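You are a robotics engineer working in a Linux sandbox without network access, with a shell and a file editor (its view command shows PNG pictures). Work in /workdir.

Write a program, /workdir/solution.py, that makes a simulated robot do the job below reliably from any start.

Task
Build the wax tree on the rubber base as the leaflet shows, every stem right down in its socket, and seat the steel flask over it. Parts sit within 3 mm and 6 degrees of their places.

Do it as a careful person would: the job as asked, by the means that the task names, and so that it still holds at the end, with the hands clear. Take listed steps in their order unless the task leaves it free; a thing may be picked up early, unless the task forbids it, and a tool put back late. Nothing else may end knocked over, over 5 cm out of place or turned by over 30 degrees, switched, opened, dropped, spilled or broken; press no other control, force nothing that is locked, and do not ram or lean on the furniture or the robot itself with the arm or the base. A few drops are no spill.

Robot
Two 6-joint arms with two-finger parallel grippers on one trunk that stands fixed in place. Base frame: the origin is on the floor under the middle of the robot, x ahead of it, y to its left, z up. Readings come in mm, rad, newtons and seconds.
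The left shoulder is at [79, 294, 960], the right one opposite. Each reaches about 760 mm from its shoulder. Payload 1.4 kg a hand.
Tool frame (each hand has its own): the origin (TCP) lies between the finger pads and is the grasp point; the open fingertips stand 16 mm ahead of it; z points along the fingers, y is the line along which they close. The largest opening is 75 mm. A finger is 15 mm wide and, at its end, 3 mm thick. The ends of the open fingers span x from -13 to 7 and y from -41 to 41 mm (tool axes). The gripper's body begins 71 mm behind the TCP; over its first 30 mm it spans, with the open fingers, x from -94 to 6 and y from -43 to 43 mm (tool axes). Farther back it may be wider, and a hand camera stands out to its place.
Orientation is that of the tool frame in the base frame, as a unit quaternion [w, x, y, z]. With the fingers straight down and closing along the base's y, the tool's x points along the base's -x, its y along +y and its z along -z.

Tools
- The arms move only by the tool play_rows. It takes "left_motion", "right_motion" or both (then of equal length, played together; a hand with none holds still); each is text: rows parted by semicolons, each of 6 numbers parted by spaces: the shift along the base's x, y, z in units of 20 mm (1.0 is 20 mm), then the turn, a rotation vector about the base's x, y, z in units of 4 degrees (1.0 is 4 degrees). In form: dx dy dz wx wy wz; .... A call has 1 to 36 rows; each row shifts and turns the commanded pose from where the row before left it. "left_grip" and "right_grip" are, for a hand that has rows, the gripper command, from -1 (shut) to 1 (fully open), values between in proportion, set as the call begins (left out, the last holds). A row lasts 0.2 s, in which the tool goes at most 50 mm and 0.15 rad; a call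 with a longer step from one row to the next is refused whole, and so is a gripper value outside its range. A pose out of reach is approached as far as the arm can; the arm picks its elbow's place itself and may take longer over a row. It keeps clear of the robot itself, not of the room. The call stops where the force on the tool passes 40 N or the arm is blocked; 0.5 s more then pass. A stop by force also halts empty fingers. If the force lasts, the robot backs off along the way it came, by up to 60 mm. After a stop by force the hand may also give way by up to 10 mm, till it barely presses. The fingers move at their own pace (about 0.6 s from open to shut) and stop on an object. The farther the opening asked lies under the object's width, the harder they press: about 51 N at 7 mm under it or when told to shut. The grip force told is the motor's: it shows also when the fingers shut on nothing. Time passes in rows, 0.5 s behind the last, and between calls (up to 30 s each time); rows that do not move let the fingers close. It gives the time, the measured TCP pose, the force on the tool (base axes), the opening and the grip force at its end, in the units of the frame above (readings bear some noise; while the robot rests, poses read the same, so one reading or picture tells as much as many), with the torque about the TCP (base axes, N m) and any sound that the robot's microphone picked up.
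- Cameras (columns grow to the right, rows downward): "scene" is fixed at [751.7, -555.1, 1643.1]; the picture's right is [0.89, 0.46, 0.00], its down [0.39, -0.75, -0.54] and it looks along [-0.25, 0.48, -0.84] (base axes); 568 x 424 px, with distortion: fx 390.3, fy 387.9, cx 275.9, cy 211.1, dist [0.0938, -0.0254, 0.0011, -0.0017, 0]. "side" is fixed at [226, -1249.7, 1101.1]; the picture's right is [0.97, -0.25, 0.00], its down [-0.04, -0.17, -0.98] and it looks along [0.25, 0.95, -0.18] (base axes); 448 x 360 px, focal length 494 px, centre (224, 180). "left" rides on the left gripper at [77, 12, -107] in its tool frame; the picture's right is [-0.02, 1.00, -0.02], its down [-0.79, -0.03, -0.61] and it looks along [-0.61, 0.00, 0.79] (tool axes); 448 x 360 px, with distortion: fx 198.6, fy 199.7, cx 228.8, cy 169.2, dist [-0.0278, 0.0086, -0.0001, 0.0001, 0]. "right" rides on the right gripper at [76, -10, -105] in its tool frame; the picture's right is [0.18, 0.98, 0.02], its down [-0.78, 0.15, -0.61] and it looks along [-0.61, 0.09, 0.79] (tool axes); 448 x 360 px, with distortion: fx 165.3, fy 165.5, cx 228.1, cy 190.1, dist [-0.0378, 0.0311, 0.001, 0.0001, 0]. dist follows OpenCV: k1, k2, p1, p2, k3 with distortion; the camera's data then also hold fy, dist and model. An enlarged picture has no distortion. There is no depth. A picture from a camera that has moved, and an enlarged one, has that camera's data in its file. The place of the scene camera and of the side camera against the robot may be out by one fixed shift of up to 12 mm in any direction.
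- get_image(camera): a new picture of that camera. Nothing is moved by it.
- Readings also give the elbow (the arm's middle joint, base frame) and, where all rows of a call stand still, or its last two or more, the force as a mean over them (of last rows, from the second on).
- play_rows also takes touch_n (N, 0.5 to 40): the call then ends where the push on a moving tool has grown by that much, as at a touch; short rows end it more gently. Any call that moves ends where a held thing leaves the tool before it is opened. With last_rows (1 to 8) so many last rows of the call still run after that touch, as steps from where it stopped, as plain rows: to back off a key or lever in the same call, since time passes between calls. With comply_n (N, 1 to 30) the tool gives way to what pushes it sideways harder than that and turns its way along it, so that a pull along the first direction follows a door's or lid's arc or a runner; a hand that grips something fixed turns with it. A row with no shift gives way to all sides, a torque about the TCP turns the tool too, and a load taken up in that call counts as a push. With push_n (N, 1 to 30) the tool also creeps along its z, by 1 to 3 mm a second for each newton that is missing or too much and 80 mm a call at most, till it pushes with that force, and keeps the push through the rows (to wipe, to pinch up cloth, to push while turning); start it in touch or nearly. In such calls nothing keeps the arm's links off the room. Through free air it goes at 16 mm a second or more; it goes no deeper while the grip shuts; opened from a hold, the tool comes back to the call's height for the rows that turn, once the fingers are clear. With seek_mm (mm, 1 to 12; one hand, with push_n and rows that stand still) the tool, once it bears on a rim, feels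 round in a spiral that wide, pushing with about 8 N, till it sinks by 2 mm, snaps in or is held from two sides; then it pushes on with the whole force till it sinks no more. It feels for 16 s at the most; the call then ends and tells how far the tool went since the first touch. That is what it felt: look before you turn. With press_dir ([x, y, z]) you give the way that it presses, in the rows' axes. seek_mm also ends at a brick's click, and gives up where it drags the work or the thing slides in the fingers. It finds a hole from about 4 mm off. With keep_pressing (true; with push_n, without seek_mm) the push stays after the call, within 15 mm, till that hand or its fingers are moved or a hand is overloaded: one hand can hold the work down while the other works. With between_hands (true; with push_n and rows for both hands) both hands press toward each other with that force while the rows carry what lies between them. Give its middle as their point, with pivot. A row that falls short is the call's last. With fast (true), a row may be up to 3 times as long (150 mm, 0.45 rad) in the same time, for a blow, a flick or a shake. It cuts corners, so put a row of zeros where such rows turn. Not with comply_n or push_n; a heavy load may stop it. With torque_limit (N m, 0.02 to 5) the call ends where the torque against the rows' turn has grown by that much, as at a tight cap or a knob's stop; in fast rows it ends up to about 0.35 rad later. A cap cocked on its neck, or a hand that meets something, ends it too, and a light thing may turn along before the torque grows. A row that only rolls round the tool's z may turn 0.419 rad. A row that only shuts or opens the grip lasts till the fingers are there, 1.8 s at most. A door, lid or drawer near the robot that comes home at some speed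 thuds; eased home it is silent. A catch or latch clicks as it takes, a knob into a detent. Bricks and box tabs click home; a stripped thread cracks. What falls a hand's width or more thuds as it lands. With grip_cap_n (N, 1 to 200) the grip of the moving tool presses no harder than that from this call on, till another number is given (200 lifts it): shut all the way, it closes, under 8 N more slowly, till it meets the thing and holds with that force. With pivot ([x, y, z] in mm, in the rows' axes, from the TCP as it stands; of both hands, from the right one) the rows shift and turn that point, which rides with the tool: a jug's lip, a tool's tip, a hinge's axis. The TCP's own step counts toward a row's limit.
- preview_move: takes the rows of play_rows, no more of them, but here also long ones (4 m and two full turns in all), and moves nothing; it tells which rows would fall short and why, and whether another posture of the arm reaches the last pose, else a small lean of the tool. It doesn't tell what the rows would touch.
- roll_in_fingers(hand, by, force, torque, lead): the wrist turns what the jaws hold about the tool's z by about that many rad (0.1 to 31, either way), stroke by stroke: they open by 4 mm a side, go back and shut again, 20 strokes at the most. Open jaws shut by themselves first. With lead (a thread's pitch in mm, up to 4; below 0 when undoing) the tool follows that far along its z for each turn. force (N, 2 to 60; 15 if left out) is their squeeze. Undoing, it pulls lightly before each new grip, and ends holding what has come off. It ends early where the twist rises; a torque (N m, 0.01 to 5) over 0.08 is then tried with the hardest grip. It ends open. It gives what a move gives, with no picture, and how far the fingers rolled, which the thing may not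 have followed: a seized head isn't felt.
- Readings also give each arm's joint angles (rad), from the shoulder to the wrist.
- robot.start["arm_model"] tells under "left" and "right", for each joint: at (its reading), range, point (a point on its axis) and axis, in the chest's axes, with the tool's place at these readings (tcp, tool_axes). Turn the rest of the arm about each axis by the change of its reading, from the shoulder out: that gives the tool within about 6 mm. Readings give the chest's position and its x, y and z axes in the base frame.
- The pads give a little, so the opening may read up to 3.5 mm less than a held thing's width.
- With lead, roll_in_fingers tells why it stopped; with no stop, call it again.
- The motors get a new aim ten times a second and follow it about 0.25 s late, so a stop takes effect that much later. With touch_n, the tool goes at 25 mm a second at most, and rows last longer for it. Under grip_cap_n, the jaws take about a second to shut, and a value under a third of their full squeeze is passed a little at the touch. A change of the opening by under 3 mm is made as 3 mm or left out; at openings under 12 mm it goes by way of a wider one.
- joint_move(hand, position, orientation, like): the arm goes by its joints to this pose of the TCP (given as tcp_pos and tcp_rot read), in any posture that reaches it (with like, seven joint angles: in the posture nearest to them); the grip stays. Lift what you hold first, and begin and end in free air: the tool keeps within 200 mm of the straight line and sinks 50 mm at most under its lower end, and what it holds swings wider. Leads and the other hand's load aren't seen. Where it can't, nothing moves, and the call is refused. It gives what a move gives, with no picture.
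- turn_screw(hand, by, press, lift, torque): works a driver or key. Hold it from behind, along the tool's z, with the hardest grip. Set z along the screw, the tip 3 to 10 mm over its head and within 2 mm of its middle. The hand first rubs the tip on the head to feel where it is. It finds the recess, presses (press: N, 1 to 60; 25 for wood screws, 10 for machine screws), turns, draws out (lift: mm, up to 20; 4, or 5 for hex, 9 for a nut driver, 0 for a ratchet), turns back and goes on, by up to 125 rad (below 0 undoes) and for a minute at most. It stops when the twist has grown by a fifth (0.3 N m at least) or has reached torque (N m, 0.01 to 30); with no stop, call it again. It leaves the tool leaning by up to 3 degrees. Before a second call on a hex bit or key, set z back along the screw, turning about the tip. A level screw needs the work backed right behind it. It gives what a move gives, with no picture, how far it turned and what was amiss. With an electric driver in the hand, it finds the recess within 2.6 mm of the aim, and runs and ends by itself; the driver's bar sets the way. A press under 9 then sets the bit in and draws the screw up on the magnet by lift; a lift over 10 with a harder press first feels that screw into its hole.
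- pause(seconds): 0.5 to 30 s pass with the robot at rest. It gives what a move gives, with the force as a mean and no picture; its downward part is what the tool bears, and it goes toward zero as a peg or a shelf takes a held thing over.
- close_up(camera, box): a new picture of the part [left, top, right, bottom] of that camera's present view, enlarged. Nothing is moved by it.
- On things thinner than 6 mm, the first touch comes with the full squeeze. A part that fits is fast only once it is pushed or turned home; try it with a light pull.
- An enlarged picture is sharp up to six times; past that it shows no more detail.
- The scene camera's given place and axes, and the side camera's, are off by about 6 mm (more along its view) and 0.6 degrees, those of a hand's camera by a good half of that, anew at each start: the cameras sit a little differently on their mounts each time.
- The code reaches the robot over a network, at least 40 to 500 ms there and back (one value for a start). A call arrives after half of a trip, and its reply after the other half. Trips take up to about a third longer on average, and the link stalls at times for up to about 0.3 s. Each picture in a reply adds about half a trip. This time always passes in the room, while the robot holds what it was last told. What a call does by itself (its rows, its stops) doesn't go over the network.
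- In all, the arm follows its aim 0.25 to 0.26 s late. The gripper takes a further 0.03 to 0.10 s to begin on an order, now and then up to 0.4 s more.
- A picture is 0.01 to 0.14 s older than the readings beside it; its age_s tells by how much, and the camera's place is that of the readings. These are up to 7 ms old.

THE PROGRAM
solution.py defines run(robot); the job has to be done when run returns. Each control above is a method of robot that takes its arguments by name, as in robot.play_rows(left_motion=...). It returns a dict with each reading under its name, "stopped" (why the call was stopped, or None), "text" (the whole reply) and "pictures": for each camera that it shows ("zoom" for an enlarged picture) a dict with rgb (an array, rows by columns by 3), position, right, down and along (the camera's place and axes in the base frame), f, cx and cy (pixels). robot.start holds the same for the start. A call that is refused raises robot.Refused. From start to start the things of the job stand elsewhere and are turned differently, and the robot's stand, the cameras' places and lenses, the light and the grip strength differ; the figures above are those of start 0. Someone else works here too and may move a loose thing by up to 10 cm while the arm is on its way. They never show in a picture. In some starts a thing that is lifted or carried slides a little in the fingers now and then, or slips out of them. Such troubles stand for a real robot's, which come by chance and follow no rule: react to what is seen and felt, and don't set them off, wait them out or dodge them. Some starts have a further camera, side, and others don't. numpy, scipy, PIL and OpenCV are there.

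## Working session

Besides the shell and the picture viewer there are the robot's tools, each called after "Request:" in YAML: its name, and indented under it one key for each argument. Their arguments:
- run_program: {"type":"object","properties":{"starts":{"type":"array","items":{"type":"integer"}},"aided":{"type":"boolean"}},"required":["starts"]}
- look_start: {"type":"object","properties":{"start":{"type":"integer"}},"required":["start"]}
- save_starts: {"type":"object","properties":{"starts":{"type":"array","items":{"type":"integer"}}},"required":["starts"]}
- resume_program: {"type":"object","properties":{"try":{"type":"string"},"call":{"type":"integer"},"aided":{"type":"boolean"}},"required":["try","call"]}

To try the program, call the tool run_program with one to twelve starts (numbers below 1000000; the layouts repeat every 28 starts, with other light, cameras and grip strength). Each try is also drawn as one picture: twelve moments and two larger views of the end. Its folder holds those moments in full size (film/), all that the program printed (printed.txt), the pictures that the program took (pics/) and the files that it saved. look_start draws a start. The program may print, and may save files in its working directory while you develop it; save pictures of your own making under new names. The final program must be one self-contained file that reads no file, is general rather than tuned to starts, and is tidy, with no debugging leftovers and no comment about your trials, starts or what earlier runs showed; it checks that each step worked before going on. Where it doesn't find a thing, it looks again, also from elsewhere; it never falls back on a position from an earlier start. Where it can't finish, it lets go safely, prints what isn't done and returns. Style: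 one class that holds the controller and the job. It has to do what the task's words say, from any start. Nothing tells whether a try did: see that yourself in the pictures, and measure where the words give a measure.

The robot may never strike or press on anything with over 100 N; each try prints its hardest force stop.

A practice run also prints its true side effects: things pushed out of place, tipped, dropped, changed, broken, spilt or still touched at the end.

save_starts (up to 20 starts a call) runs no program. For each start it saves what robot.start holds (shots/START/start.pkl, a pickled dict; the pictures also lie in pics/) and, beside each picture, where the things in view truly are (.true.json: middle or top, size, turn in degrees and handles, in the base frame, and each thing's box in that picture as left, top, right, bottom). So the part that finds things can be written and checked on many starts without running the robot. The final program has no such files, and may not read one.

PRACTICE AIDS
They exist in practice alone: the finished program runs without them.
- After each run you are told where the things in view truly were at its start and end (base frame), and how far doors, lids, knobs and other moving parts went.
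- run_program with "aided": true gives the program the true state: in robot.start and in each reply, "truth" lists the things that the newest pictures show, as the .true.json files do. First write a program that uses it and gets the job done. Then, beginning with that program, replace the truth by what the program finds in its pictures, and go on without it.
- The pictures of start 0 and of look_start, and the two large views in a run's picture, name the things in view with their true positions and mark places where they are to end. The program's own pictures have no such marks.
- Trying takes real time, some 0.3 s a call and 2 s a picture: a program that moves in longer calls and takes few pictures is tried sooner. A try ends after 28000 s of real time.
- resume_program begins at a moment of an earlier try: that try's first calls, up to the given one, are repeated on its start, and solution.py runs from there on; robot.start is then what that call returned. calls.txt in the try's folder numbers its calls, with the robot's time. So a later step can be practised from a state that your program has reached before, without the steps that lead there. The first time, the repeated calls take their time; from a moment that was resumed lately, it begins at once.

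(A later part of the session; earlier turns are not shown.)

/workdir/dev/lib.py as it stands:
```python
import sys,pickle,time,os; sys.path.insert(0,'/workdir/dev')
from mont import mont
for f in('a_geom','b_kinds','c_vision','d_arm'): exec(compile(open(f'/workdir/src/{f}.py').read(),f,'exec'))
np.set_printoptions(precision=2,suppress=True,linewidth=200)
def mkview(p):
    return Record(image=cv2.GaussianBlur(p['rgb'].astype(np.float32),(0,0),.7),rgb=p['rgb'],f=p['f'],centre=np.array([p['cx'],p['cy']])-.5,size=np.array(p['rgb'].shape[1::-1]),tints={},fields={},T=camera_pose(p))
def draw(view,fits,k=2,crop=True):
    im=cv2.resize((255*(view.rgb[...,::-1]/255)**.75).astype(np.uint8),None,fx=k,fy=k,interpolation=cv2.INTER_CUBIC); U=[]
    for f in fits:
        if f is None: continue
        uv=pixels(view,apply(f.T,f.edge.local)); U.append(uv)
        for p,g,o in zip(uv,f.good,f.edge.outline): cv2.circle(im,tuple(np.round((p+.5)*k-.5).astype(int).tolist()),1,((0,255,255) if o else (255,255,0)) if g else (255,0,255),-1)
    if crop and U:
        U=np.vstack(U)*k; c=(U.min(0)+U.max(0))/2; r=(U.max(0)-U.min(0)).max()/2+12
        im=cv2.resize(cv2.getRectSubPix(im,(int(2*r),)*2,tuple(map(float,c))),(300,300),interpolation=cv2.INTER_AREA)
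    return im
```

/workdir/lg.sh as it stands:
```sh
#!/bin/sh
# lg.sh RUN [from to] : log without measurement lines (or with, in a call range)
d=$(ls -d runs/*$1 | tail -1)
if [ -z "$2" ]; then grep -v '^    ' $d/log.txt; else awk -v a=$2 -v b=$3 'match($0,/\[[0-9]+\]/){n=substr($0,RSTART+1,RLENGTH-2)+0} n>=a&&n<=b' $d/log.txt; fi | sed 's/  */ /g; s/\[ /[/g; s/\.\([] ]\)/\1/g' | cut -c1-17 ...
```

```bash
cd /workdir && cat src/a_geom.py src/b_kinds.py
```

```text
import contextlib
import copy
import functools
import itertools
import types

import cv2
import numpy as np
from scipy.linalg import block_diag
from scipy.optimize import linear_sum_assignment
from scipy.spatial import ConvexHull, KDTree
from scipy.spatial.transform import Rotation

DEG = np.pi / 180
X, Y, Z = np.eye(3)
Record = type("Record", (types.SimpleNamespace,), {"__eq__": object.__eq__, "__hash__": object.__hash__})


# ---------------------------------------------------------------- rigid motions

def unit(v):
    return v / np.maximum(np.linalg.norm(v, axis=-1, keepdims=True), 1e-12)


def skew(v):
    return np.array([[0, -v[2], v[1]], [v[2], 0, -v[0]], [-v[1], v[0], 0]])


def pose(R=np.eye(3), p=(0, 0, 0)):
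    T = np.eye(4)
    T[:3, :3], T[:3, 3] = R, p
    return T


def shift(p):
    return pose(p=p)


def turn(w):
    """The pose that turns by a rotation vector."""
    return pose(cv2.Rodrigues(np.array(w, float))[0])


def rotvec(T):
    return Rotation.from_matrix(T[..., :3, :3]).as_rotvec()


def inverse(T):
    return np.linalg.inv(T)


def apply(T, points):
    """Points moved by one pose, or by each of several poses."""
    return np.asarray(points) @ np.swapaxes(T[..., :3, :3], -1, -2) + (T[:3, 3] if T.ndim == 2 else T[:, None, :3, 3])


def nudge(T, twist):
    """T moved by a small shift and turn that are given in its own axes."""
    return T @ shift(twist[:3]) @ turn(twist[3:])


def difference(A, B):
    """The nudge that takes A to B."""
    T = inverse(A) @ B
    return np.r_[T[:3, 3], rotvec(T)]


def adjoint(T):
    R = T[:3, :3]
    return np.block([[R, skew(T[:3, 3]) @ R], [np.zeros((3, 3)), R]])


def between(A, B, share):
    """The pose that lies this share of the straight way from A to B."""
    R = turn(share * rotvec(B @ inverse(A)))[:3, :3] @ A[:3, :3]
    return pose(R, A[:3, 3] + share * (B[:3, 3] - A[:3, 3]))


def gap(A, B):
    """Distance (mm) and angle (rad) between two poses."""
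    return np.linalg.norm(A[:3, 3] - B[:3, 3]), np.linalg.norm(rotvec(A @ inverse(B)))


def spread(mm, degrees, T=np.eye(4)):
    """Covariance of a pose T from its standard deviations along and about the axes that T is given in."""
    root = np.kron(np.eye(2), T[:3, :3].T) * np.r_[np.ones(3) * mm, np.ones(3) * degrees * DEG]
    return root @ root.T


# ---------------------------------------------------------------- shapes

def loft(loops, hollow=False):
    """Closed surface through loops of points: capped, or joined end to end if hollow."""
    loops = np.asarray(loops, float)
    k, n = loops.shape[:2]
    faces = []
    for a, i in itertools.product(range(k if hollow else k - 1), range(n)):
        b, j = (a + 1) % k, (i + 1) % n
        faces += [(a * n + i, a * n + j, b * n + j), (a * n + i, b * n + j, b * n + i)]
    if not hollow:
        last = (k - 1) * n
        for i in range(1, n - 1):
            faces += [(0, i + 1, i), (last, last + i, last + i + 1)]
    points, faces = loops.reshape(-1, 3), np.array(faces)
    return points, faces if np.linalg.det(points[faces]).sum() > 0 else faces[:, ::-1]


def lathe(profile, sides, T=np.eye(4), hollow=False, oval=1.0):
    """A (radius, height) profile turned about z. With 4 sides the radius is half a square's width."""
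    angle = (np.arange(sides) + 0.5) * 2 * np.pi / sides
    circle = np.c_[np.cos(angle), oval * np.sin(angle), 0 * angle] / np.cos(np.pi / sides) ** (1 if sides == 4 else 0.5)
    return loft([apply(T, r * circle + z * Z) for r, z in profile], hollow)


def cuboid(low, high):
    corners = [(low[0], low[1]), (high[0], low[1]), (high[0], high[1]), (low[0], high[1])]
    return loft([[(x, y, z) for x, y in corners] for z in (low[2], high[2])])


def mesh(*solids):
    """Joins solids and lists each edge with its two faces."""
    starts = np.cumsum([0] + [len(points) for points, _ in solids])
    points = np.vstack([points for points, _ in solids])
    faces = np.vstack([faces + start for (_, faces), start in zip(solids, starts)])
    corners = points[faces]
    normals = unit(np.cross(corners[:, 1] - corners[:, 0], corners[:, 2] - corners[:, 0]))
    owner = {(f[i], f[(i + 1) % 3]): k for k, f in enumerate(faces.tolist()) for i in range(3)}
    edges = np.array([(a, b, k, owner[b, a]) for (a, b), k in owner.items() if a < b])
    bend = np.sum(normals[edges[:, 2]] * normals[edges[:, 3]], axis=1)
    edges, bend = edges[bend < 0.99999], bend[bend < 0.99999]
    middle = (points.min(0) + points.max(0)) / 2
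    return Record(points=points, faces=faces, normals=normals, edges=edges, sharp=bend < np.cos(38 * DEG),
                  middle=middle, radius=np.linalg.norm(points - middle, axis=1).max())


@functools.lru_cache
def studs(shape, spacing):
    """Points spread evenly over a shape's surface."""
    points = [shape.points]
    for corners in shape.points[shape.faces]:
        n = int(np.ptp(corners, axis=0).max() / spacing * 1.5) + 1
        points.append(np.array([(i, j, n - i - j) for i in range(n + 1) for j in range(n + 1 - i)]) @ corners / n)
    points = np.vstack(points)
    points = points[np.argsort(-np.linalg.norm(points - shape.middle, axis=1))]
    tree, keep = KDTree(points), np.ones(len(points), bool)
    for i, point in enumerate(points):
        if keep[i]:
            keep[tree.query_ball_point(point, 0.8 * spacing)] = False
            keep[i] = True
    return points[keep]


# ---------------------------------------------------------------- the parts (mm)

SOCKETS = [turn(k * 90 * DEG * Z) @ shift([15.11, 0, 13.64]) @ turn(35 * DEG * Y) for k in range(4)]
SOCKET_DEPTH = 7.5
HUB_HEIGHT = 34.0
BASE_HEIGHT = 22.0
SPRUE_LENGTH = 121.0
SPRUE_DEPTH = 16.0
RACK_HEIGHT = 17.0
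DISH_HEIGHT = 6.2
FALL_HEIGHT = 7.0  # about how high over the bench a part that has fallen may lie
FINGER = np.array([(-71, -94, 26), (-66, -94.7, 26), (-52, -58.3, 25.5), (-25, -34.8, 13.7), (-10.2, -22.7, 7.7),
                   (14, -4.5, 3.2), (16, -2, 2.7)])  # at each z: the least x and the thickness


def pinches(places, width, spots, cost=0.0, rough=False, opening=19.0, hover=0.0, press=0.0, angles=range(0, 360, 10)):
    """Grips that close along the y of each place, coming from some angles round it with the fingers wider by opening.

    spots lists where on the pads (x, z) the place may lie, and at what cost. A rough grip is good for fetching a thing
    but not for fitting it. The fingers are lined up by hover over the grip, then lowered and pressed on the bench by press.
    """
    return [Record(T=place @ turn(angle * DEG * Y) @ shift([-x, 0, -z]), width=width, opening=opening, cost=cost + extra, rough=rough, hover=hover, press=press)
            for place in places for angle in angles for x, z, extra in spots]


def wall(radius, height, angles=(0,)):
    """Places on a round wall, facing in and out."""
    return [turn(angle * DEG * Z) @ shift([0, radius, height]) @ turn(flip * Z) for angle in angles for flip in (0, np.pi)]


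def rest(T=np.eye(4), holder=0.0, wobble=0.3, rise=0.3):
    """A way to lie on the bench, or to stand in a holder of some height, give or take some degrees and mm."""
    return Record(T=T, holder=holder, wobble=wobble, doubt=spread((15, 15, rise), (wobble, wobble, 12), T))


def falls(shape, twins):
    """The ways in which a part may come to lie when it is dropped, on the bench or on something low."""
    corners, downs = shape.points[shape.faces], []
    points = shape.points - np.average(corners.sum(1) / 4, axis=0, weights=np.linalg.det(corners))
    for down in sorted(ConvexHull(points).equations[:, :3], key=lambda down: (points @ down).max()):
        tipped = unit(down + 0.35 * unit(np.cross(down, shape.normals[::3] + 0.01)))
        if (points @ tipped.T).max(0).min() > (points @ down).max() - 0.02 and all((twins[:, :3, :3] @ other @ down).max() < 0.95 for other in downs):
            downs.append(down)
            yield rest(pose(Rotation.align_vectors([-Z], [down])[0].as_matrix(), (FALL_HEIGHT + (shape.points @ down).max()) * Z), wobble=8, rise=8)


def table(grips):
    return Record(**{key: np.array([vars(grip)[key] for grip in grips]) for key in vars(grips[0])})


def define(name, colour, solids, grips, rests, spacing, folds, squeeze, catch, length=0.0, play=None, rolls=(), flips=()):
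    """A kind of part, with the ways to grip it and the ways in which it may lie on the bench.

    folds is its symmetry about z, flips are its other symmetries, and squeeze is the grip (N) that suits it. Its tip lies
    by length under its origin, and finds its way into a seat from as far off as catch. There it can still move by play.
    """
    shape, twins = mesh(*solids), np.array([flip @ turn(2 * np.pi * k / folds * Z) for flip in (pose(), *flips) for k in range(folds)])
    kind = Record(name=name, colour=colour, shape=shape, studs=studs(shape, spacing), twins=twins, rests=rests, falls=[*falls(shape, twins), *rolls],
                  squeeze=squeeze, catch=catch, play=play, tip=-length * Z, stem=6.5 - length if length else -np.inf, grips=table(grips))
    for way in kind.rests + kind.falls:
        half = 180 / (folds if abs(way.T[2, 2]) > 0.95 else 1)
        way.yaws = (np.arange(half, 3 * half, 15) % (2 * half) - half) * DEG
        hidden = np.array([-np.inf, -np.inf, way.holder - way.T[2, 3] if way.holder else -np.inf])
        way.seen = Record(colour=colour, stem=kind.stem, shape=mesh(*[(np.maximum(points, hidden + 0.01 * points * Z), faces) for points, faces in solids]))
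    return kind


def on_pad(points):
    """How far inside the edge of the pads some points of the tool's frame lie."""
    x, _, z = np.transpose(points)
    return np.min([7 - x, 0.8 * (x - np.interp(z, *FINGER.T[:2])), 16 - z, z + 10], axis=0)


def define_ring(name, colour, radius, width, rounding, head=(), head_width=0.0):
    """A ring pattern: its middle is the origin, its stem points down z, and y goes through its hole."""
    length = radius + 13
    corners = [(radius - rounding, 1), (8.65 + rounding, 1), (8.65 + rounding, -1), (radius - rounding, -1)]
    profile = [(r + rounding * np.cos(angle), side * (width / 2 - rounding) + rounding * np.sin(angle))
               for k, (r, side) in enumerate(corners) for angle in (k + np.arange(4) / 3) * 90 * DEG]
    solids = [lathe(profile, 32, turn(90 * DEG * X), hollow=True), *head,
              lathe([(1.17, -length), (1.47, 0.3 - length), (1.47, 1 - radius)], 12)]
    grips = pinches([pose()], width, [(5, 14, 0), (10, 11, 0.2), (2.5, 13, 0.1), (0, 15, 0.3), (4, 18, 0.8), (-4, 18, 1.2), (3, 21, 1.8)])
    if head:  # a head that is caught by the pads' edge is shot out like a pip
        depths = [on_pad(apply(inverse(grip.T), head[0][0])) for grip in grips]
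        grips = ([grip for grip, depth in zip(grips, depths) if depth.max() < -2]
                 + [Record(**vars(grip) | {"width": head_width}) for grip, depth in zip(grips, depths) if depth.mean() > 3.3])
    for angle, side in itertools.product([*range(-30, 46, 15)] + [-90] * (not head), (90, -90)):
        place = turn(angle * DEG * Y) @ shift((radius + 7) / 2 * X) @ turn(side * DEG * Z)
        grips += pinches([place], radius - 7, [(-1, 14, 0.3), (2, 13.8, 0), (5, 14.5, 0.3), (7.8, 13.6, 2)], 1 + 4 * (angle > 30), True, 10.5, hover=9)
    stem = shift((4.5 - length) * Z)
    for grip in pinches([stem @ turn(angle * DEG * Y) @ turn(90 * DEG * Z) for angle in (-12, 0, 12)], 3, [(-1, 14.5, 0), (2.5, 14.5, 0), (6, 14.8, 0)],
                        0, True, 12, hover=9, press=1.5):
        grip.T = shift(-np.clip(3.5 + on_pad(apply(inverse(grip.T), solids[0][0])).max(), 0, 2.5) * Z) @ grip.T  # keeps the pads off the ring
        grips.append(grip)
    grips += pinches([stem @ turn(angle * DEG * Z) for angle in range(0, 180, 20)], 3, [(1.5, 11, 0)], 1, True, 12, angles=range(0, 360, 15))
    lean = max(head_width - width, 0) / 4 / radius
    rests = [rest(shift((width / 2 + radius * lean) * Z) @ turn((90 * DEG - lean) * X), wobble=1.5),
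             rest(shift((length + 7) * Z), RACK_HEIGHT, 2, 1.5)]
    if head:
        rests.append(rest(shift(head[-1][0][:, 2].max() * Z) @ turn(np.pi * X)))
    rolls = [rest(shift((radius + FALL_HEIGHT) * Z) @ turn(angle * DEG * Y), wobble=10, rise=8) for angle in range(65, 181, 23)]
    return define(name, colour, solids, grips, rests, spacing=3, folds=2, squeeze=20, catch=1.0, length=length, rolls=rolls)


SIGNET = define_ring("signet ring", "green", 11.45, 6.1, 0.9, head_width=10.8, head=[
    lathe([(6.45, 10.27), (6.95, 10.77), (6.95, 12.95), (6.45, 13.45)], 20, oval=0.777)])
BAND = define_ring("wide band", "blue", 10.93, 7.9, 0.7)
SOLITAIRE = define_ring("solitaire", "purple", 10.35, 3.95, 0.6, head_width=6.7, head=[
    lathe([(2.95, 10.3), (3.35, 10.7), (3.35, 11.9)], 12),
    *[lathe([(0.65, 11.4), (0.65, 14.6)], 6, turn(k * 60 * DEG * Z) @ shift(2.6 * X)) for k in range(6)]])
HUB = define("hub", "red",
             [lathe([(8.05, 0), (8.05, HUB_HEIGHT), (6.0, HUB_HEIGHT), (5.15, 33.15), (5.15, 0)], 4, hollow=True),
              *[lathe([(3.57, -11), (3.57, 0), (2.45, 0), (1.6, -0.85), (1.6, -8)], 16, T) for T in SOCKETS]],
             pinches([shift(29.5 * Z)], 16.1, [(1, 9, 0), (1, 13, 1.5)])
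             + pinches([shift(30.5 * Z) @ turn(a * DEG * Z) for a in range(0, 90, 15)], 22, [(2, 14, 0)], 3, True, hover=9, angles=np.arange(0, 360, 1.5)), [rest()],
             spacing=3.5, folds=4, squeeze=8, catch=1.3, play=spread(0.15, (0.5, 0.5, 1.5)))
SPRUE = define("sprue", "red", [lathe([(4.15, 0), (4.95, 0.8), (4.95, SPRUE_LENGTH - 1.45), (3.5, SPRUE_LENGTH)], 4)],
               [grip for z, cost in ((70, 0), (90, 0.3), (110, 0.8))
                for grip in pinches([shift(z * Z)], 9.9, [(-2, 3, 0), (1, 12, 1.5)], cost)],
               [rest(shift(4.95 * Z) @ turn(90 * DEG * X) @ shift(-60 * Z)), rest(shift(8 * Z), 28, 1, 1.5)],
               spacing=5, folds=4, squeeze=20, catch=0.9, play=spread((0.2, 0.2, 0.4), 1.2))
BASE = define("base", "black",
              [lathe([(56, 0.8), (56, 20), (53, 20), (50.5, 17.3), (50.5, DISH_HEIGHT), (22, DISH_HEIGHT), (13, BASE_HEIGHT)], 64),
               lathe([(5.05, BASE_HEIGHT - 1), (5.05, BASE_HEIGHT + 0.02)], 4)],
              pinches(wall(53.2, 16.5, range(0, 90, 15)), 5.5, [(1, 9, 0)]), [rest()],
              spacing=7, folds=4, squeeze=200, catch=5)
FLASK = define("flask", "steel", [lathe([(50, 0), (50, 150), (48, 150), (48, 0)], 64, hollow=True)],
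               pinches(wall(49, 140), 2, [(-1, 5, 0)]) + pinches(wall(47.7, 142), 4, [(2, 2, 5)]) + pinches(wall(47, 148), 6, [(1.5, -2, 0)], rough=True, angles=range(0, 360, 4)), [rest()],
               spacing=10, folds=24, squeeze=200, catch=2, flips=[shift(150 * Z) @ turn(np.pi * X)])
TIERS = (SIGNET, BAND, SOLITAIRE)
PARTS = (BASE, FLASK, SPRUE) + 3 * (HUB,) + 4 * TIERS


def make_seat(kind, parent, T, depth, clear=0.0):
    """A part's place on another. It goes in by depth, and is clear of the tree when lifted by clear."""
    return Record(kind=kind, parent=parent, T=T, depth=depth, clear=max(clear, depth))


@functools.cache
def sprue_seat(base):
    return make_seat(SPRUE, base, shift((BASE_HEIGHT - SPRUE_DEPTH) * Z), SPRUE_DEPTH)


@functools.cache
def hub_seat(sprue, tier):
    height = SPRUE_DEPTH + tier * HUB_HEIGHT
    return make_seat(HUB, sprue, shift(height * Z), SPRUE_LENGTH - height)


@functools.cache
def ring_seats(hub, kind):
    return [make_seat(kind, hub, T @ shift(-kind.tip - SOCKET_DEPTH * Z), SOCKET_DEPTH) for T in SOCKETS]


@functools.cache
def flask_seat(base):
    return make_seat(FLASK, base, shift(DISH_HEIGHT * Z), 14, 132)


def cheapest(kind, grips, costs):
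    """The best of a kind's grips in a table of costs by twin and grip."""
    twin, k = np.unravel_index(costs.argmin(), costs.shape)
    return Record(**{key: column[k] for key, column in vars(grips).items()} | {"T": kind.twins[twin] @ grips.T[k]})


@functools.lru_cache
def fingers(width, margin=0):
    """The two fingers at an opening, in the tool's frame, with a margin round the pads."""
    hollows = (4.8, 4.8, 2.5, 1.3, 0, 0, 0)
    return mesh(*[loft([[(x, side * (width / 2 + y), z) for x, y in ((7 + margin, inner), (7 + margin, outer), (least, outer), (least, inner))]
                        for (z, least, outer), inner in zip(FINGER + margin * np.array([1, -0.7, 0.3]), hollows)]) for side in (1, -1)])


@functools.lru_cache
def holder(height):
    """The wood round a part that stands in a holder."""
    return mesh(cuboid((-21, -21, 0), (21, 21, height)))
```

```bash
cd /workdir && cat src/d_arm.py
```

```text
# ---------------------------------------------------------------- the arms
# Joints are counted here as: heading, three pitches (down is positive), swing, roll; all 0 with the arm stretched ahead.

AXES = np.array([Z, Y, Y, Y, Z, X])
JOINT_OFFSET = np.array([0.012, 0.015, 0.015, 0.03, 0.03, 0.05])  # how far the joints may be from their readings
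JOINT_DRIFT = np.array([0.002, 0.006, 0.006, 0.006, 0.006, 0.006])  # how much that changes over a radian of travel
JOINT_PLAY = np.array([0.003, 0.0015, 0.0015, 0.004, 0.005, 0.006])  # how much of it is new after each move
STIFFNESS = np.array([80, 80, 80, 10, 10, 10]) * 1000  # N mm for each rad that a joint is off its aim
BALL = mesh(lathe([(0.5, -0.9), (1, -0.35), (1, 0.35), (0.5, 0.9)], 7))
PALM = np.array([(-94, -43, -101), (6, 43, -71)])
PALM_SHAPE = mesh(cuboid(*PALM))
PALM_STUDS = studs(PALM_SHAPE, 22)
FINGER_STUDS = np.vstack([points[(points[:, 2] > low) & (points[:, 2] <= high)] for points, low, high in
                          ((studs(fingers(20), 5), -2, 17), (studs(fingers(20), 10), -30, -2), (studs(fingers(20), 20), -72, -30))])
FINE_STUDS = studs(fingers(20), 3)[studs(fingers(20), 3)[:, 2] > -35]
GRAZE = np.interp(np.r_[FINGER_STUDS[:, 2], PALM_STUDS[:, 2]], (-40, 5), (0, 4))  # fingertips may come nearer to the bench
TRAVEL_PACE = 32.0
STANDOFF = 35.0
OPEN_TO_LEAVE = 13.0
PASSING_COST = 7.0  # of passing a part from hand to hand
RELAY_COST = 38.0  # of setting it down and fetching it anew
RUN_UP = np.array([0.012, 0.014, 0.014, 0.02, 0.02, 0.02])  # travel after which a joint has forgotten how it stood
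DETOURS = np.random.default_rng(0).normal(0, RUN_UP, (3000, 6))


def describe_arm(name, start):
    """An arm's link lengths, joint limits and bulk, from the robot's own data."""
    model, moving = start["arm_model"][name], [0, 1, 3, 4, 5, 6]
    chest = start["chest position"][2] * Z
    points, axes = np.array(model["point"])[moving] + chest, unit(np.array(model["axis"])[moving])
    tool = pose(Rotation.from_matrix(np.transpose(model["tool_axes"])).as_matrix(), model["tcp"] + chest)
    wrist = points[5] + axes[5] * (axes[5] @ (points[4] - points[5]))
    foot = np.r_[points[0, :2], points[1, 2]]
    arm = Record(name=name, foot=foot, wrist=apply(inverse(tool), wrist),
                 lengths=np.linalg.norm(np.diff([foot, *points[1:4], wrist], axis=0), axis=1))
    arm.flange = turn(90 * DEG * Y) @ shift(-arm.wrist)
    q = joints(arm, tool)
    sign = np.sign(np.einsum("kij,kj,ki->k", links(arm, q)[:6, :3, :3], AXES, axes))
    arm.limits = arm.ends = np.sort(q + sign * (np.array(model["range"]).T - model["at"])[:, moving], axis=0)
    arm.ends[0, 2] = max(arm.ends[0, 2], 0.03)
    arm.mount = inverse(tool_pose(start, name)) @ camera_pose(start["pictures"][name])
    camera = apply(arm.mount, -14 * Z)
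    balls = ([(1, x * X, 45) for x in np.linspace(0, arm.lengths[1], 6)]
             + [(2, k * arm.lengths[2] * X + (1 - k) * 55 * Z, 36) for k in np.linspace(0, 1, 8)]
             + [(3, arm.lengths[3] * k * X + z * Z, 36) for k, z in ((0.5, 0), (1, 0), (1, 50))]
             + [(6, np.array([-44, 0, -125]), 33), (6, camera, 18)]
             + [(6, camera * [k, k, 1], 10) for k in (0, 0.2, 0.4, 0.6, 0.8)])
    arm.ball_links, arm.ball_points, arm.ball_radii = map(np.array, zip(*balls))
    return arm


def tool_pose(reply, name):
    return pose(Rotation.from_quat(np.roll(reply[f"{name}_tcp_rot"], -1)).as_matrix(), reply[f"{name}_tcp_pos"])


def camera_pose(picture):
    axes = np.transpose([picture["right"], picture["down"], picture["along"]])
    return pose(Rotation.from_matrix(axes).as_matrix(), picture["position"])


def links(arm, q):
    """The frames of the six joints and of the tool, for one posture or for many."""
    T, frames = np.eye(4), []
    for k, offset in enumerate([arm.foot, *np.outer(arm.lengths, X), 0 * X]):
        K, angle = np.pad(skew(AXES[k]), (0, 1)), q[..., k, None, None]
        T = T @ (shift(offset) + np.sin(angle) * K + (1 - np.cos(angle)) * (K @ K))
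        frames.append(T)
    return np.stack(frames + [T @ arm.flange], axis=-3)


def tool_at(arm, q):
    return links(arm, q)[..., 6, :, :]


def tool_motion(arm, q):
    """How the tool is nudged by each joint."""
    frames = links(arm, q)
    frames = inverse(frames[6]) @ frames[:6]
    axes = np.einsum("kij,kj->ki", frames[:, :3, :3], AXES)
    return np.c_[np.cross(frames[:, :3, 3], axes), axes].T


def pressing(arm, T, point, force):
    """Where to aim so that a tool that is held up at T presses on a point with a force. A soft arm does not press the way it is aimed."""
    q = joints(arm, T)
    return tool_at(arm, q + force @ (adjoint(shift(-point) @ T) @ tool_motion(arm, q))[:3] / STIFFNESS)


def stretch(arm, q):
    """A measure of how much the shoulder bears in a posture."""
    return 90 + np.linalg.norm((links(arm, q)[5, :3, 3] - arm.foot)[:2])


def bend(arm, out, up, pitch):
    """The three pitch joints that bring the fourth joint so far out and up from the shoulder."""
    upper, lower = arm.lengths[1:3]
    cosine = (out ** 2 + up ** 2 - upper ** 2 - lower ** 2) / (2 * upper * lower)
    elbow = np.arccos(np.clip(cosine, -1, 1)) - np.maximum(cosine - 1, 0)
    shoulder = np.arctan2(-up, out) - np.arctan2(lower * np.sin(elbow), upper + lower * np.cos(elbow))
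    return shoulder, elbow, pitch - shoulder - elbow


def joints(arm, T):
    """The posture for one tool pose or for many. Out of reach, it lies outside the joints' limits."""
    x, y, z = np.moveaxis(T[..., :3, :3] @ arm.wrist + T[..., :3, 3] - arm.foot, -1, 0)
    heading = np.arctan2(y, x)
    c, s = np.cos(heading)[..., None], np.sin(heading)[..., None]
    ahead, aside, above = c * T[..., 0, :3] + s * T[..., 1, :3], c * T[..., 1, :3] - s * T[..., 0, :3], T[..., 2, :3]
    pitch = np.arctan2(-above[..., 2], ahead[..., 2])
    top = np.sin(pitch)[..., None] * ahead + np.cos(pitch)[..., None] * above
    pitches = bend(arm, np.hypot(x, y) - arm.lengths[0] - arm.lengths[3] * np.cos(pitch), z + arm.lengths[3] * np.sin(pitch), pitch)
    return np.stack([heading, *pitches, np.arcsin(np.clip(aside[..., 2], -1, 1)), np.arctan2(top[..., 1], -top[..., 0])], axis=-1)


def leeway(arm, q):
    """How far (rad) a posture keeps from the joints' limits, from a stretched elbow and from a folded wrist."""
    return np.minimum(q - arm.limits[0] - [0, 0, 0.12, 0, 0.25, 0], arm.limits[1] - q - [0, 0, 0.3, 0, 0.25, 0]).min(-1)


def overreach(arm, q):
    """How far (rad) the worst of some postures lies beyond the joints' limits."""
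    return np.maximum(arm.limits[0] - q, q - arm.limits[1]).max()


def bulk(arm, q, narrow, wide):
    """The room that an arm takes in each of several postures while its fingers move between two openings."""
    frames = links(arm, np.atleast_2d(q))
    carriers = frames[:, arm.ball_links]
    balls = np.einsum("nkij,kj->nki", carriers[..., :3, :3], arm.ball_points) + carriers[..., :3, 3]
    narrow, wide = (np.broadcast_to(width, len(frames))[:, None] for width in (narrow, wide))
    return Record(T=frames[:, 6], balls=balls, radii=arm.ball_radii, narrow=narrow, wide=wide)


def hand_studs(body):
    """Points on the fingers and the palm."""
    side = np.r_[np.sign(FINGER_STUDS[:, 1]), np.zeros(len(PALM_STUDS))]
    return apply(body.T, np.vstack([FINGER_STUDS, PALM_STUDS]) + (side * (body.wide / 2 - 10))[..., None] * Y)


def box_distance(dx, dy, dz):
    outside = np.sqrt(np.maximum(dx, 0) ** 2 + np.maximum(dy, 0) ** 2 + np.maximum(dz, 0) ** 2)
    return outside + np.minimum(np.maximum(np.maximum(dx, dy), dz), 0)


def hand_distance(body, points, which=slice(None)):
    """Distance of each point from the fingers and the palm, for each posture."""
    x, y, z = np.moveaxis(apply(inverse(body.T[which]), points), -1, 0)
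    y, least, thickness = np.abs(y), np.interp(z, FINGER[:, 0], FINGER[:, 1]), np.interp(z, FINGER[:, 0], FINGER[:, 2])
    finger = box_distance(np.maximum(0.77 * (least - x), x - 7),
                          np.maximum(body.narrow[which] / 2 - y, y - body.wide[which] / 2 - thickness), np.maximum(z - 16, -71 - z))
    return np.minimum(finger, box_distance(*[np.maximum(low - v, v - high) for v, low, high in zip((x, y, z), *PALM)]))


def open_hand(T, width, opening):
    """Hands at poses T whose fingers move between a width and that much more."""
    return Record(T=T, narrow=np.reshape(width, (-1, 1)), wide=np.reshape(width + opening, (-1, 1)))


@functools.lru_cache
def own_costs(kind):
    """What each grip costs by itself. It is no good if more of the hand than its pads touches the part."""
    grips = kind.grips
    room = hand_distance(open_hand(grips.T, grips.width + 9, grips.opening - 9), studs(kind.shape, kind.shape.radius / 12)).min(1)
    return grips.cost + np.where(room > 1.2, 3 / np.clip(room, 1, 3), np.inf)


@functools.cache
def relay_costs(kind):
    """What it costs to set a part down from each grip and to fetch it anew: more if the hand can't lay it down as it should lie."""
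    dive = (kind.rests[0].T @ kind.twins[:, None] @ kind.grips.T)[..., 2, 2].min(0)
    return RELAY_COST * np.interp(dive, (-0.6, -0.3), (1, 2))


def fingertips(place, yaw, pitch, roll):
    """The pose of a hand whose shut fingertips are at a place."""
    return shift(place) @ turn(yaw * DEG * Z) @ turn(pitch * DEG * Y) @ turn(roll * DEG * X) @ turn(90 * DEG * Y) @ shift([-2.5, 0, -16])


def touch(T, cost=0.0, hover=0.0, press=0.0):
    """A way to set shut fingers on a part, told like a grip."""
    return Record(T=T, width=0.0, opening=0.0, cost=cost, rough=True, hover=hover, press=press)


@functools.cache
def hooks(kind):
    """Ways to draw a lying ring over the bench with shut fingertips: dipped steeply into its hole, or else pressed on its far wall."""
    points, ways = apply(turn(90 * DEG * X), studs(kind.shape, 1.5)), []
    for yaw, side in itertools.product(np.arange(0, 360, 10) * DEG, (1, -1)):
        for pitch, roll in ((80, 70), (90, 10), (90, 70), (105, 10), (115, 30)):
            ways.append(touch(turn(yaw * Z) @ fingertips(0 * Z, 0, pitch, side * roll) @ shift((105 - pitch) / 15 * X), 0, 9, 0.5))
        for (far, cost), (pitch, roll) in itertools.product(((13.5, 8), (10.5, 11), (0, 28), (-8, 30)), ((28, 85), (35, 85), (35, 60), (45, 30))):
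            T = turn(yaw * Z) @ fingertips([far, 0, 10], 0, pitch, side * roll)
            for _ in range(5):
                T[2, 3] -= hand_distance(open_hand(T[None], 0, 0), points).min()
            ways.append(touch(T, cost, 9, 3))
    ways = table(ways)
    ways.T = turn(-90 * DEG * X) @ ways.T
    return ways


# Ways to set shut fingertips before one side of a ring that stands in the rack, so as to swivel it on its stem.
PRODS = table([touch(fingertips([x, -9, 0], *angles)) for x, *angles in itertools.product((-10, 10), (60, 90, 120), (25, 40, 55, 75), range(-90, 91, 45))])


def passing_costs(giver, kind, held, width, opening):
    """What it costs the other hand, for each twin of each grip, to take over a part that a hand holds like this."""
    tools = (held @ kind.twins[:, None] @ kind.grips.T).reshape(-1, 4, 4)
    cost = np.resize(np.where(kind.grips.hover > 0, np.inf, own_costs(kind)), len(tools))
    cost += np.interp(tools[:, 2, 2], (-0.85, -0.5, 0.5), (4, 0, 0), np.inf, np.inf)  # the wrists can't turn the hands to face each other
    points = [FINE_STUDS + np.sign(FINE_STUDS) * Y * (span / 2 - 10) for span in (width, width + opening)]
    points = np.vstack(points + [hand_studs(open_hand(np.eye(4), width, 0))[0]])
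    margins = np.interp(points[:, 2], (-50, -30), (16, 0))
    for back, stride, weight in ((0, 9, 0), (0, 1, 12), (12, 1, 4)):
        live = np.isfinite(cost)
        poses = tools[live] @ shift(-back * Z)
        taker = open_hand(poses, *[np.resize(span, len(live))[live] for span in (kind.grips.width, kind.grips.opening)])
        room = (hand_distance(taker, points[::stride]) - margins[::stride]).min(1)
        for body, owner in ((taker, giver), (open_hand(inverse(poses), width, opening), giver.other)):
            carried = owner.ball_links == 6
            room = np.minimum(room, (hand_distance(body, owner.ball_points[carried]) - owner.ball_radii[carried] - 6).min(1))
        cost[live] += np.where(room > 2, weight / np.clip(room, 1, 10), np.inf)
    return cost.reshape(len(kind.twins), -1)


@functools.cache
def passing_table(giver, kind, k):
    return passing_costs(giver, kind, inverse(kind.grips.T[k]), kind.grips.width[k], min(kind.grips.opening[k], OPEN_TO_LEAVE)).min(0)


def onward_costs(arm, kind, taking, fitting):
    """What it costs to seat a part from each grip of a hand, given both hands' fitting costs. Grips that are cheap to take may pass it on."""
    onward = fitting[arm].copy()
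    for k in np.argsort(taking)[:80 * (kind in TIERS)]:
        if taking[k] + PASSING_COST + 4 + fitting[arm.other].min() < (taking + onward).min():
            onward[k] = min(onward[k], PASSING_COST + (passing_table(arm, kind, k) + fitting[arm.other]).min())
    return onward


def arm_distance(body, points):
    """Distance of the arm's links and of its camera from the nearest of some points, for each posture."""
    return (KDTree(points).query(body.balls, distance_upper_bound=120)[0] - body.radii).min(1)


def arms_distance(body, rival):
    """Distance between an arm in each of its postures and the other arm in any of its postures."""
    guard = body.radii + np.where(np.arange(len(body.radii)) < 17, 38, 6)
    centres, radii = rival.balls.reshape(-1, 3), np.tile(guard, len(rival.balls))
    between_balls = np.linalg.norm(body.balls[:, :, None] - centres, axis=-1) - (body.radii + guard)[:, None] / 2
    from_hand = KDTree(hand_studs(rival).reshape(-1, 3)).query(body.balls, distance_upper_bound=150)[0] - guard
    return np.minimum((np.minimum(between_balls.min(1), hand_distance(body, centres)) - radii).min(1), from_hand.min(1))


def trunk_distance(body):
    """Distance of an arm's wrist and hand from the robot's trunk and from its own upper arm."""
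    centres = np.concatenate([body.balls[:, 14:], apply(body.T, [(0, 0, -15), (-44, 0, -75)])], axis=1)
    beam = np.hypot(np.maximum(centres[..., 0] - 165, 0), np.maximum(centres[..., 2] - 950, 0))
    own = (np.linalg.norm(centres[:, :, None] - body.balls[:, None, :8], axis=-1) - body.radii[:8]).min(2)
    return (np.minimum(np.minimum(beam, own), centres[..., 0] - 50) - np.r_[body.radii[14:], 45, 70]).min(1)


def lookouts(arm, random):
    """Many postures from which an arm's camera might watch, with the camera's pose in each."""
    heading, out, up, pitch, swing, roll = random.uniform([-1.4, 80, -130, -0.3, -1.2, -1.9], [1.4, 480, 330, 2.1, 1.2, 1.9], (16000, 6)).T
    q = np.stack([heading, *bend(arm, out, up, pitch), swing, roll], axis=-1)
    q = q[leeway(arm, q) > 0.12]
    q = q[trunk_distance(bulk(arm, q, 0, 75)) > 25]
    return Record(q=q, eye=tool_at(arm, q) @ arm.mount)


def raised(arm, q, height, drawn_in):
    """A posture with the tool lifted to at least some height and drawn toward the shoulder."""
    frames = links(arm, q)
    x, y, up = frames[3, :3, 3] - frames[1, :3, 3]
    up += max(height - frames[6, 2, 3], 0)
    longest = max(np.linalg.norm(frames[3, :3, 3] - frames[1, :3, 3]), 0.98 * arm.lengths[1:3].sum())
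    out = min(max(np.hypot(x, y) - drawn_in, min(np.hypot(x, y), 150)), np.sqrt(max(longest ** 2 - up ** 2, 0)))
    return np.clip(np.r_[q[0], bend(arm, out, up, q[1:4].sum()), q[4:]], arm.limits[0] + 0.08, arm.limits[1] - 0.08)


def run_up_for(arm, T, way):
    """Where the joints start from to come to T against way: each travels far enough to forget how it stood."""
    q = joints(arm, T)
    straight = joints(arm, shift(way) @ T) - q
    starts = np.sign(straight + DETOURS) * np.maximum(np.abs(straight + DETOURS), RUN_UP)
    return starts[np.linalg.norm((starts - straight) @ tool_motion(arm, q).T * [1, 1, 1, 70, 70, 70], axis=1).argmin()]


def eased_path(arm, stops, pace):
    """Postures, one a row, that lead through some stops and slow down at each. pace is in mm a row."""
    path = [stops[0]]
    for a, b in itertools.pairwise(stops):
        poses = tool_at(arm, np.linspace(a, b, 9))
        length = 8 * max(max(distance, 280 * angle) for distance, angle in map(gap, poses, poses[1:]))
        share = np.linspace(0, 1, int(np.ceil(1.5 * (length - 0.1) / pace)) + 1)[1:, None]
        path += list(a + (b - a) * share ** 2 * (3 - 2 * share))


def straight_path(arm, A, B, pace):
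    """Postures, one a row, that take the tool straight from A to B."""
    distance, angle = gap(A, B)
    rows = int(max(distance, 150 * angle) / pace) + 1
    return joints(arm, np.array([between(A, B, (row + 1) / rows) for row in range(rows)]))


# ---------------------------------------------------------------- the bench

BENCH_HEIGHT = 740.0  # where the search for the bench's top begins
HANDY_PLACE = 380 * X  # where both arms work with ease
EASY_REACH = 590.0
OFF_TRUNK = 290.0  # from how far ahead the trunk leaves room for any grip
CELL = 5.0
LEVELS = np.r_[0, RACK_HEIGHT, 40:361:20]  # heights at which the room over the bench is charted
BENCH_GRID = np.stack(np.meshgrid(np.arange(100, 1000, CELL), np.arange(-750, 750, CELL), [0.0], indexing="ij"), axis=-1)[:, :, 0]


def cells(points):
    """Index into the bench's maps for each point."""
    index = np.rint((points[..., :2] - BENCH_GRID[0, 0, :2]) / CELL).astype(int)
    return tuple(np.moveaxis(np.clip(index, 0, np.array(BENCH_GRID.shape[:2]) - 1), -1, 0))


def beyond_front_edge(bare):
    """The cells between the robot and the bench: its edge is the straight line along which the bare top ends most often."""
    columns = np.flatnonzero(bare.any(0))
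    front = bare.argmax(0)[columns]
    lines = front[:-25, None] + ((front[25:] - front[:-25]) / (columns[25:] - columns[:-25]))[:, None] * (np.arange(bare.shape[1]) - columns[:-25, None])
    ahead = lines[:, columns] - front
    return np.arange(len(bare))[:, None] < lines[np.argmax((np.abs(ahead) < 2).sum(1) - (ahead > 3).sum(1))] + 3
```

```bash
cd /workdir && ls runs | tail -8; ./lg.sh 047_start84 | tail -40
```

```text
r036_s50r
r036_s51r
r036_s53r
r036_s55r
r036_s57r
r036_s58r
r036_s74r
r037_s53r
costs [1000] [1000]
DRAW signet ring [236 386 735] left 0.0 [-0.8 0.5 -0.2 3.2 -0 16 ] pitch 68 [58 -16 0]
 turn 3.9 0 3.9 1.7
 dock [502] 0 [-1.5 -5 -33.9] [1 -0 0] F [1 -0 -1]
 dock [505] 9 [-4.4 1 -1.2] [0 -1 -1] F [-1 0 2]
 dock [508] 9 [-1.1 -0.1 -0.7] [0 0 -0] F [-2 -0 1]
Traceback (most recent call last):
 File "solution.py", line 2452, in run
 File "solution.py", line 2461, in main
 File "solution.py", line 2315, in next_step
 File "solution.py", line 2250, in fetch
 File "solution.py", line 1701, in draw
 File "solution.py", line 1661, in dock
 File "solution.py", line 1640, in off_by
 File "solution.py", line 2420, in observe
 File "solution.py", line 1618, in observe
RuntimeError: the signet ring is not where it was
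```

```bash
cd /workdir && cat dev/why4.py; cat /tmp/t2.py; ./lg.sh 042_start84 | grep -n "PICK\|DRAW\|TROUBLE\|INSPECT" | head -60
```

```text
exec(open('/workdir/dev/fake.py').read())
b=restore(sys.argv[1],int(sys.argv[2]))
cv2.imwrite('/workdir/v/a.png',mapim(b))
for t in b.known():
    if not t.kind.name.startswith(sys.argv[3]) or t.seated: continue
    k=t.kind; T=b.world(t)
    for a in b.arms:
        print(a.name,T[:3,3].round(),'stem dir',-T[:3,2].round(2),np.linalg.norm((T[:3,3]-a.foot)[:2]).round(), 'taking',b.taking_costs(a,t,T).min())
        tools=(T@k.twins[:,None]@k.grips.T).reshape(-1,4,4); R=lambda v:np.resize(v,len(tools)); own=R(own_costs(k))
        st=joints(a,np.array([tools,tools@shift(-STANDOFF*Z),shift(30*Z)@tools])); lw=leeway(a,st); I=np.flatnonzero(np.isfinite(own)&(tools[:,2,2]<-.2)&(lw[0]>-.3))
        if not len(I): continue
        B=[bulk(a,q[I],R(k.grips.width)[I],R(k.grips.width+k.grips.opening)[I]) for q in st]
        C=np.array([b.clearance(x,b.obstacles(t)) for x in B]); C0=np.array([b.clearance(x,[])[0] for x in B]); tr=np.array([trunk_distance(x) for x in B])
        for n in np.argsort(-np.minimum(C[:,0].min(0),100*lw[:,I].min(0)))[:int(sys.argv[4])]:
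            i=I[n]; print(' p',round(np.arcsin(-tools[i,2,2])/DEG),st[0,i].round(2),'lw',lw[:,i].round(2),'w',R(k.grips.width)[i].round(1),'own',own[i].round(1),'room',C[:,0,n].round(),'bare',C0[:,n].round(),'trunk',tr[:,n].round(),'dip',C[:,1,n].round())
exec(open('/workdir/dev/fake.py').read())
t0=time.time(); H=hooks(SIGNET); print(time.time()-t0,len(H.T))
T=turn(90*DEG*X)@H.T[:21]; print(apply(T,[[2.5,0,16]])[:,0].round(1).tolist())
for run,n in (('042_start84',495),('042_start84',525),('037_start47',440),('037_start74',545),('037_start58',500),('038_start67',500)):
    b=restore(run,n)
    for t in b.known():
        if t.kind is SIGNET and not t.seated and t.parent is b.bench:
            t0=time.time(); w=b.way_to_draw(t)
            if w[0]<np.inf: Tt=b.world(t)@w[2].T; print(run,b.middle(t).round(),round(w[0]),w[1].name,'cost',w[2].cost,'pitch',round(np.arcsin(-Tt[2,2])/DEG),w[3].round(),round(time.time()-t0,1))
            else: print(run,b.middle(t).round(),'none')
16:PICK base [452 22 746] left 5.5 [-0 -0 -1 1 -53.2 25.5] pitch 90
28:PICK sprue [538 -68 802] right 9.9 [-0.5 0 -0.9 33 0 63.6] pitch 60
46:PICK hub [529 -151 749] right 16.1 [-0.6 0 -0.8 20 0 31.6] pitch 50
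70:PICK signet ring [325 102 736] right 3.0 [0.9 0.2 -0.3 24.3 4.1 8.1] pitch 76
101:PICK signet ring [337 -19 735] right 3.0 [0.8 0.2 -0.5 22.9 4.1 5 ] pitch 66
115:PICK signet ring [287 -3 735] right 3.0 [1 -0 -0.2 25.6 -0 11.3] pitch 86
142:PICK signet ring [404 437 737] left 4.4 [0.6 -0 -0.8 7.8 9.2 13.6] pitch 41
178:INSPECT signet ring
180:TROUBLE [495] no hand could take the signet ring
183:DRAW signet ring [236 386 735] left 0.0 [-0.9 -0.3 -0.3 3.5 -11.7 7.7] pitch 37 [21 -21 0]
191:TROUBLE [515] the signet ring did not follow the fingers
194:INSPECT signet ring
196:TROUBLE [525] no hand could take the signet ring
199:DRAW signet ring [238 384 736] left 0.0 [-1 -0.2 -0.1 3.5 -11.7 7.7] pitch 36 [-29 8 0]
207:TROUBLE [546] the signet ring did not follow the fingers
210:INSPECT signet ring
212:TROUBLE [557] no hand could take the signet ring
215:DRAW signet ring [238 381 736] left 0.0 [-1 -0.2 -0.1 3.5 -11.7 7.7] pitch 36 [-29 8 0]
226:TROUBLE [584] the signet ring did not follow the fingers
229:INSPECT signet ring
231:TROUBLE [596] no hand could take the signet ring
234:DRAW signet ring [236 378 737] left 0.0 [-0.7 -0.4 -0.5 3.5 -11.7 7.7] pitch 39 [-29 -8 0]
242:TROUBLE [616] the signet ring did not follow the fingers
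245:PICK signet ring [235 377 737] left 6.4 [-0 -1 0 5 10.2 14.5] pitch 59
251:TROUBLE [631] the left arm was stopped: stopped in row 1 (left hand): the force on the tool passed its limit at 56 N (the readings are from after the stop); the commanded
254:PICK signet ring [235 376 738] left 6.4 [0 -1 -0 5 10.2 14.5] pitch 61
260:TROUBLE [652] the left arm was stopped: stopped in row 1 (left hand): the force on the tool passed its limit at 67 N (the readings are from after the stop); the commanded
263:PICK signet ring [234 377 737] left 6.4 [0 -1 -0 5 10.2 14.5] pitch 60
302:PICK hub [458 -328 750] right 16.1 [-0.6 0 -0.8 20 0 31.6] pitch 50
325:PICK wide band [299 248 758] left 7.9 [-0.2 0 -1 5 0 14 ] pitch 80
342:PICK wide band [312 206 758] left 7.9 [-0 0 -1 -0 0 15] pitch 88
362:PICK wide band [286 291 758] left 7.9 [-0 0 -1 5 0 14] pitch 90
382:PICK wide band [324 164 758] right 7.9 [-0.3 0 -0.9 5 0 14 ] pitch 70
405:PICK hub [338 -132 750] left 16.1 [-0.3 0 -0.9 11.1 0 36.7] pitch 70
424:PICK solitaire [361 222 759] left 6.7 [-0.5 0 -0.9 5 0 14 ] pitch 60
442:PICK solitaire [374 180 760] left 6.7 [-0.6 0 -0.8 5 0 14 ] pitch 50
460:PICK solitaire [336 306 760] left 6.7 [0.2 0 -1 -0 0 15 ] pitch 80
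477:PICK solitaire [348 264 760] left 6.7 [-0.2 0 -1 5 0 14 ] pitch 80
504:PICK flask [550 -300 807] right 2 [-0.6 0 -0.8 89 -49 112.2] pitch 50
```

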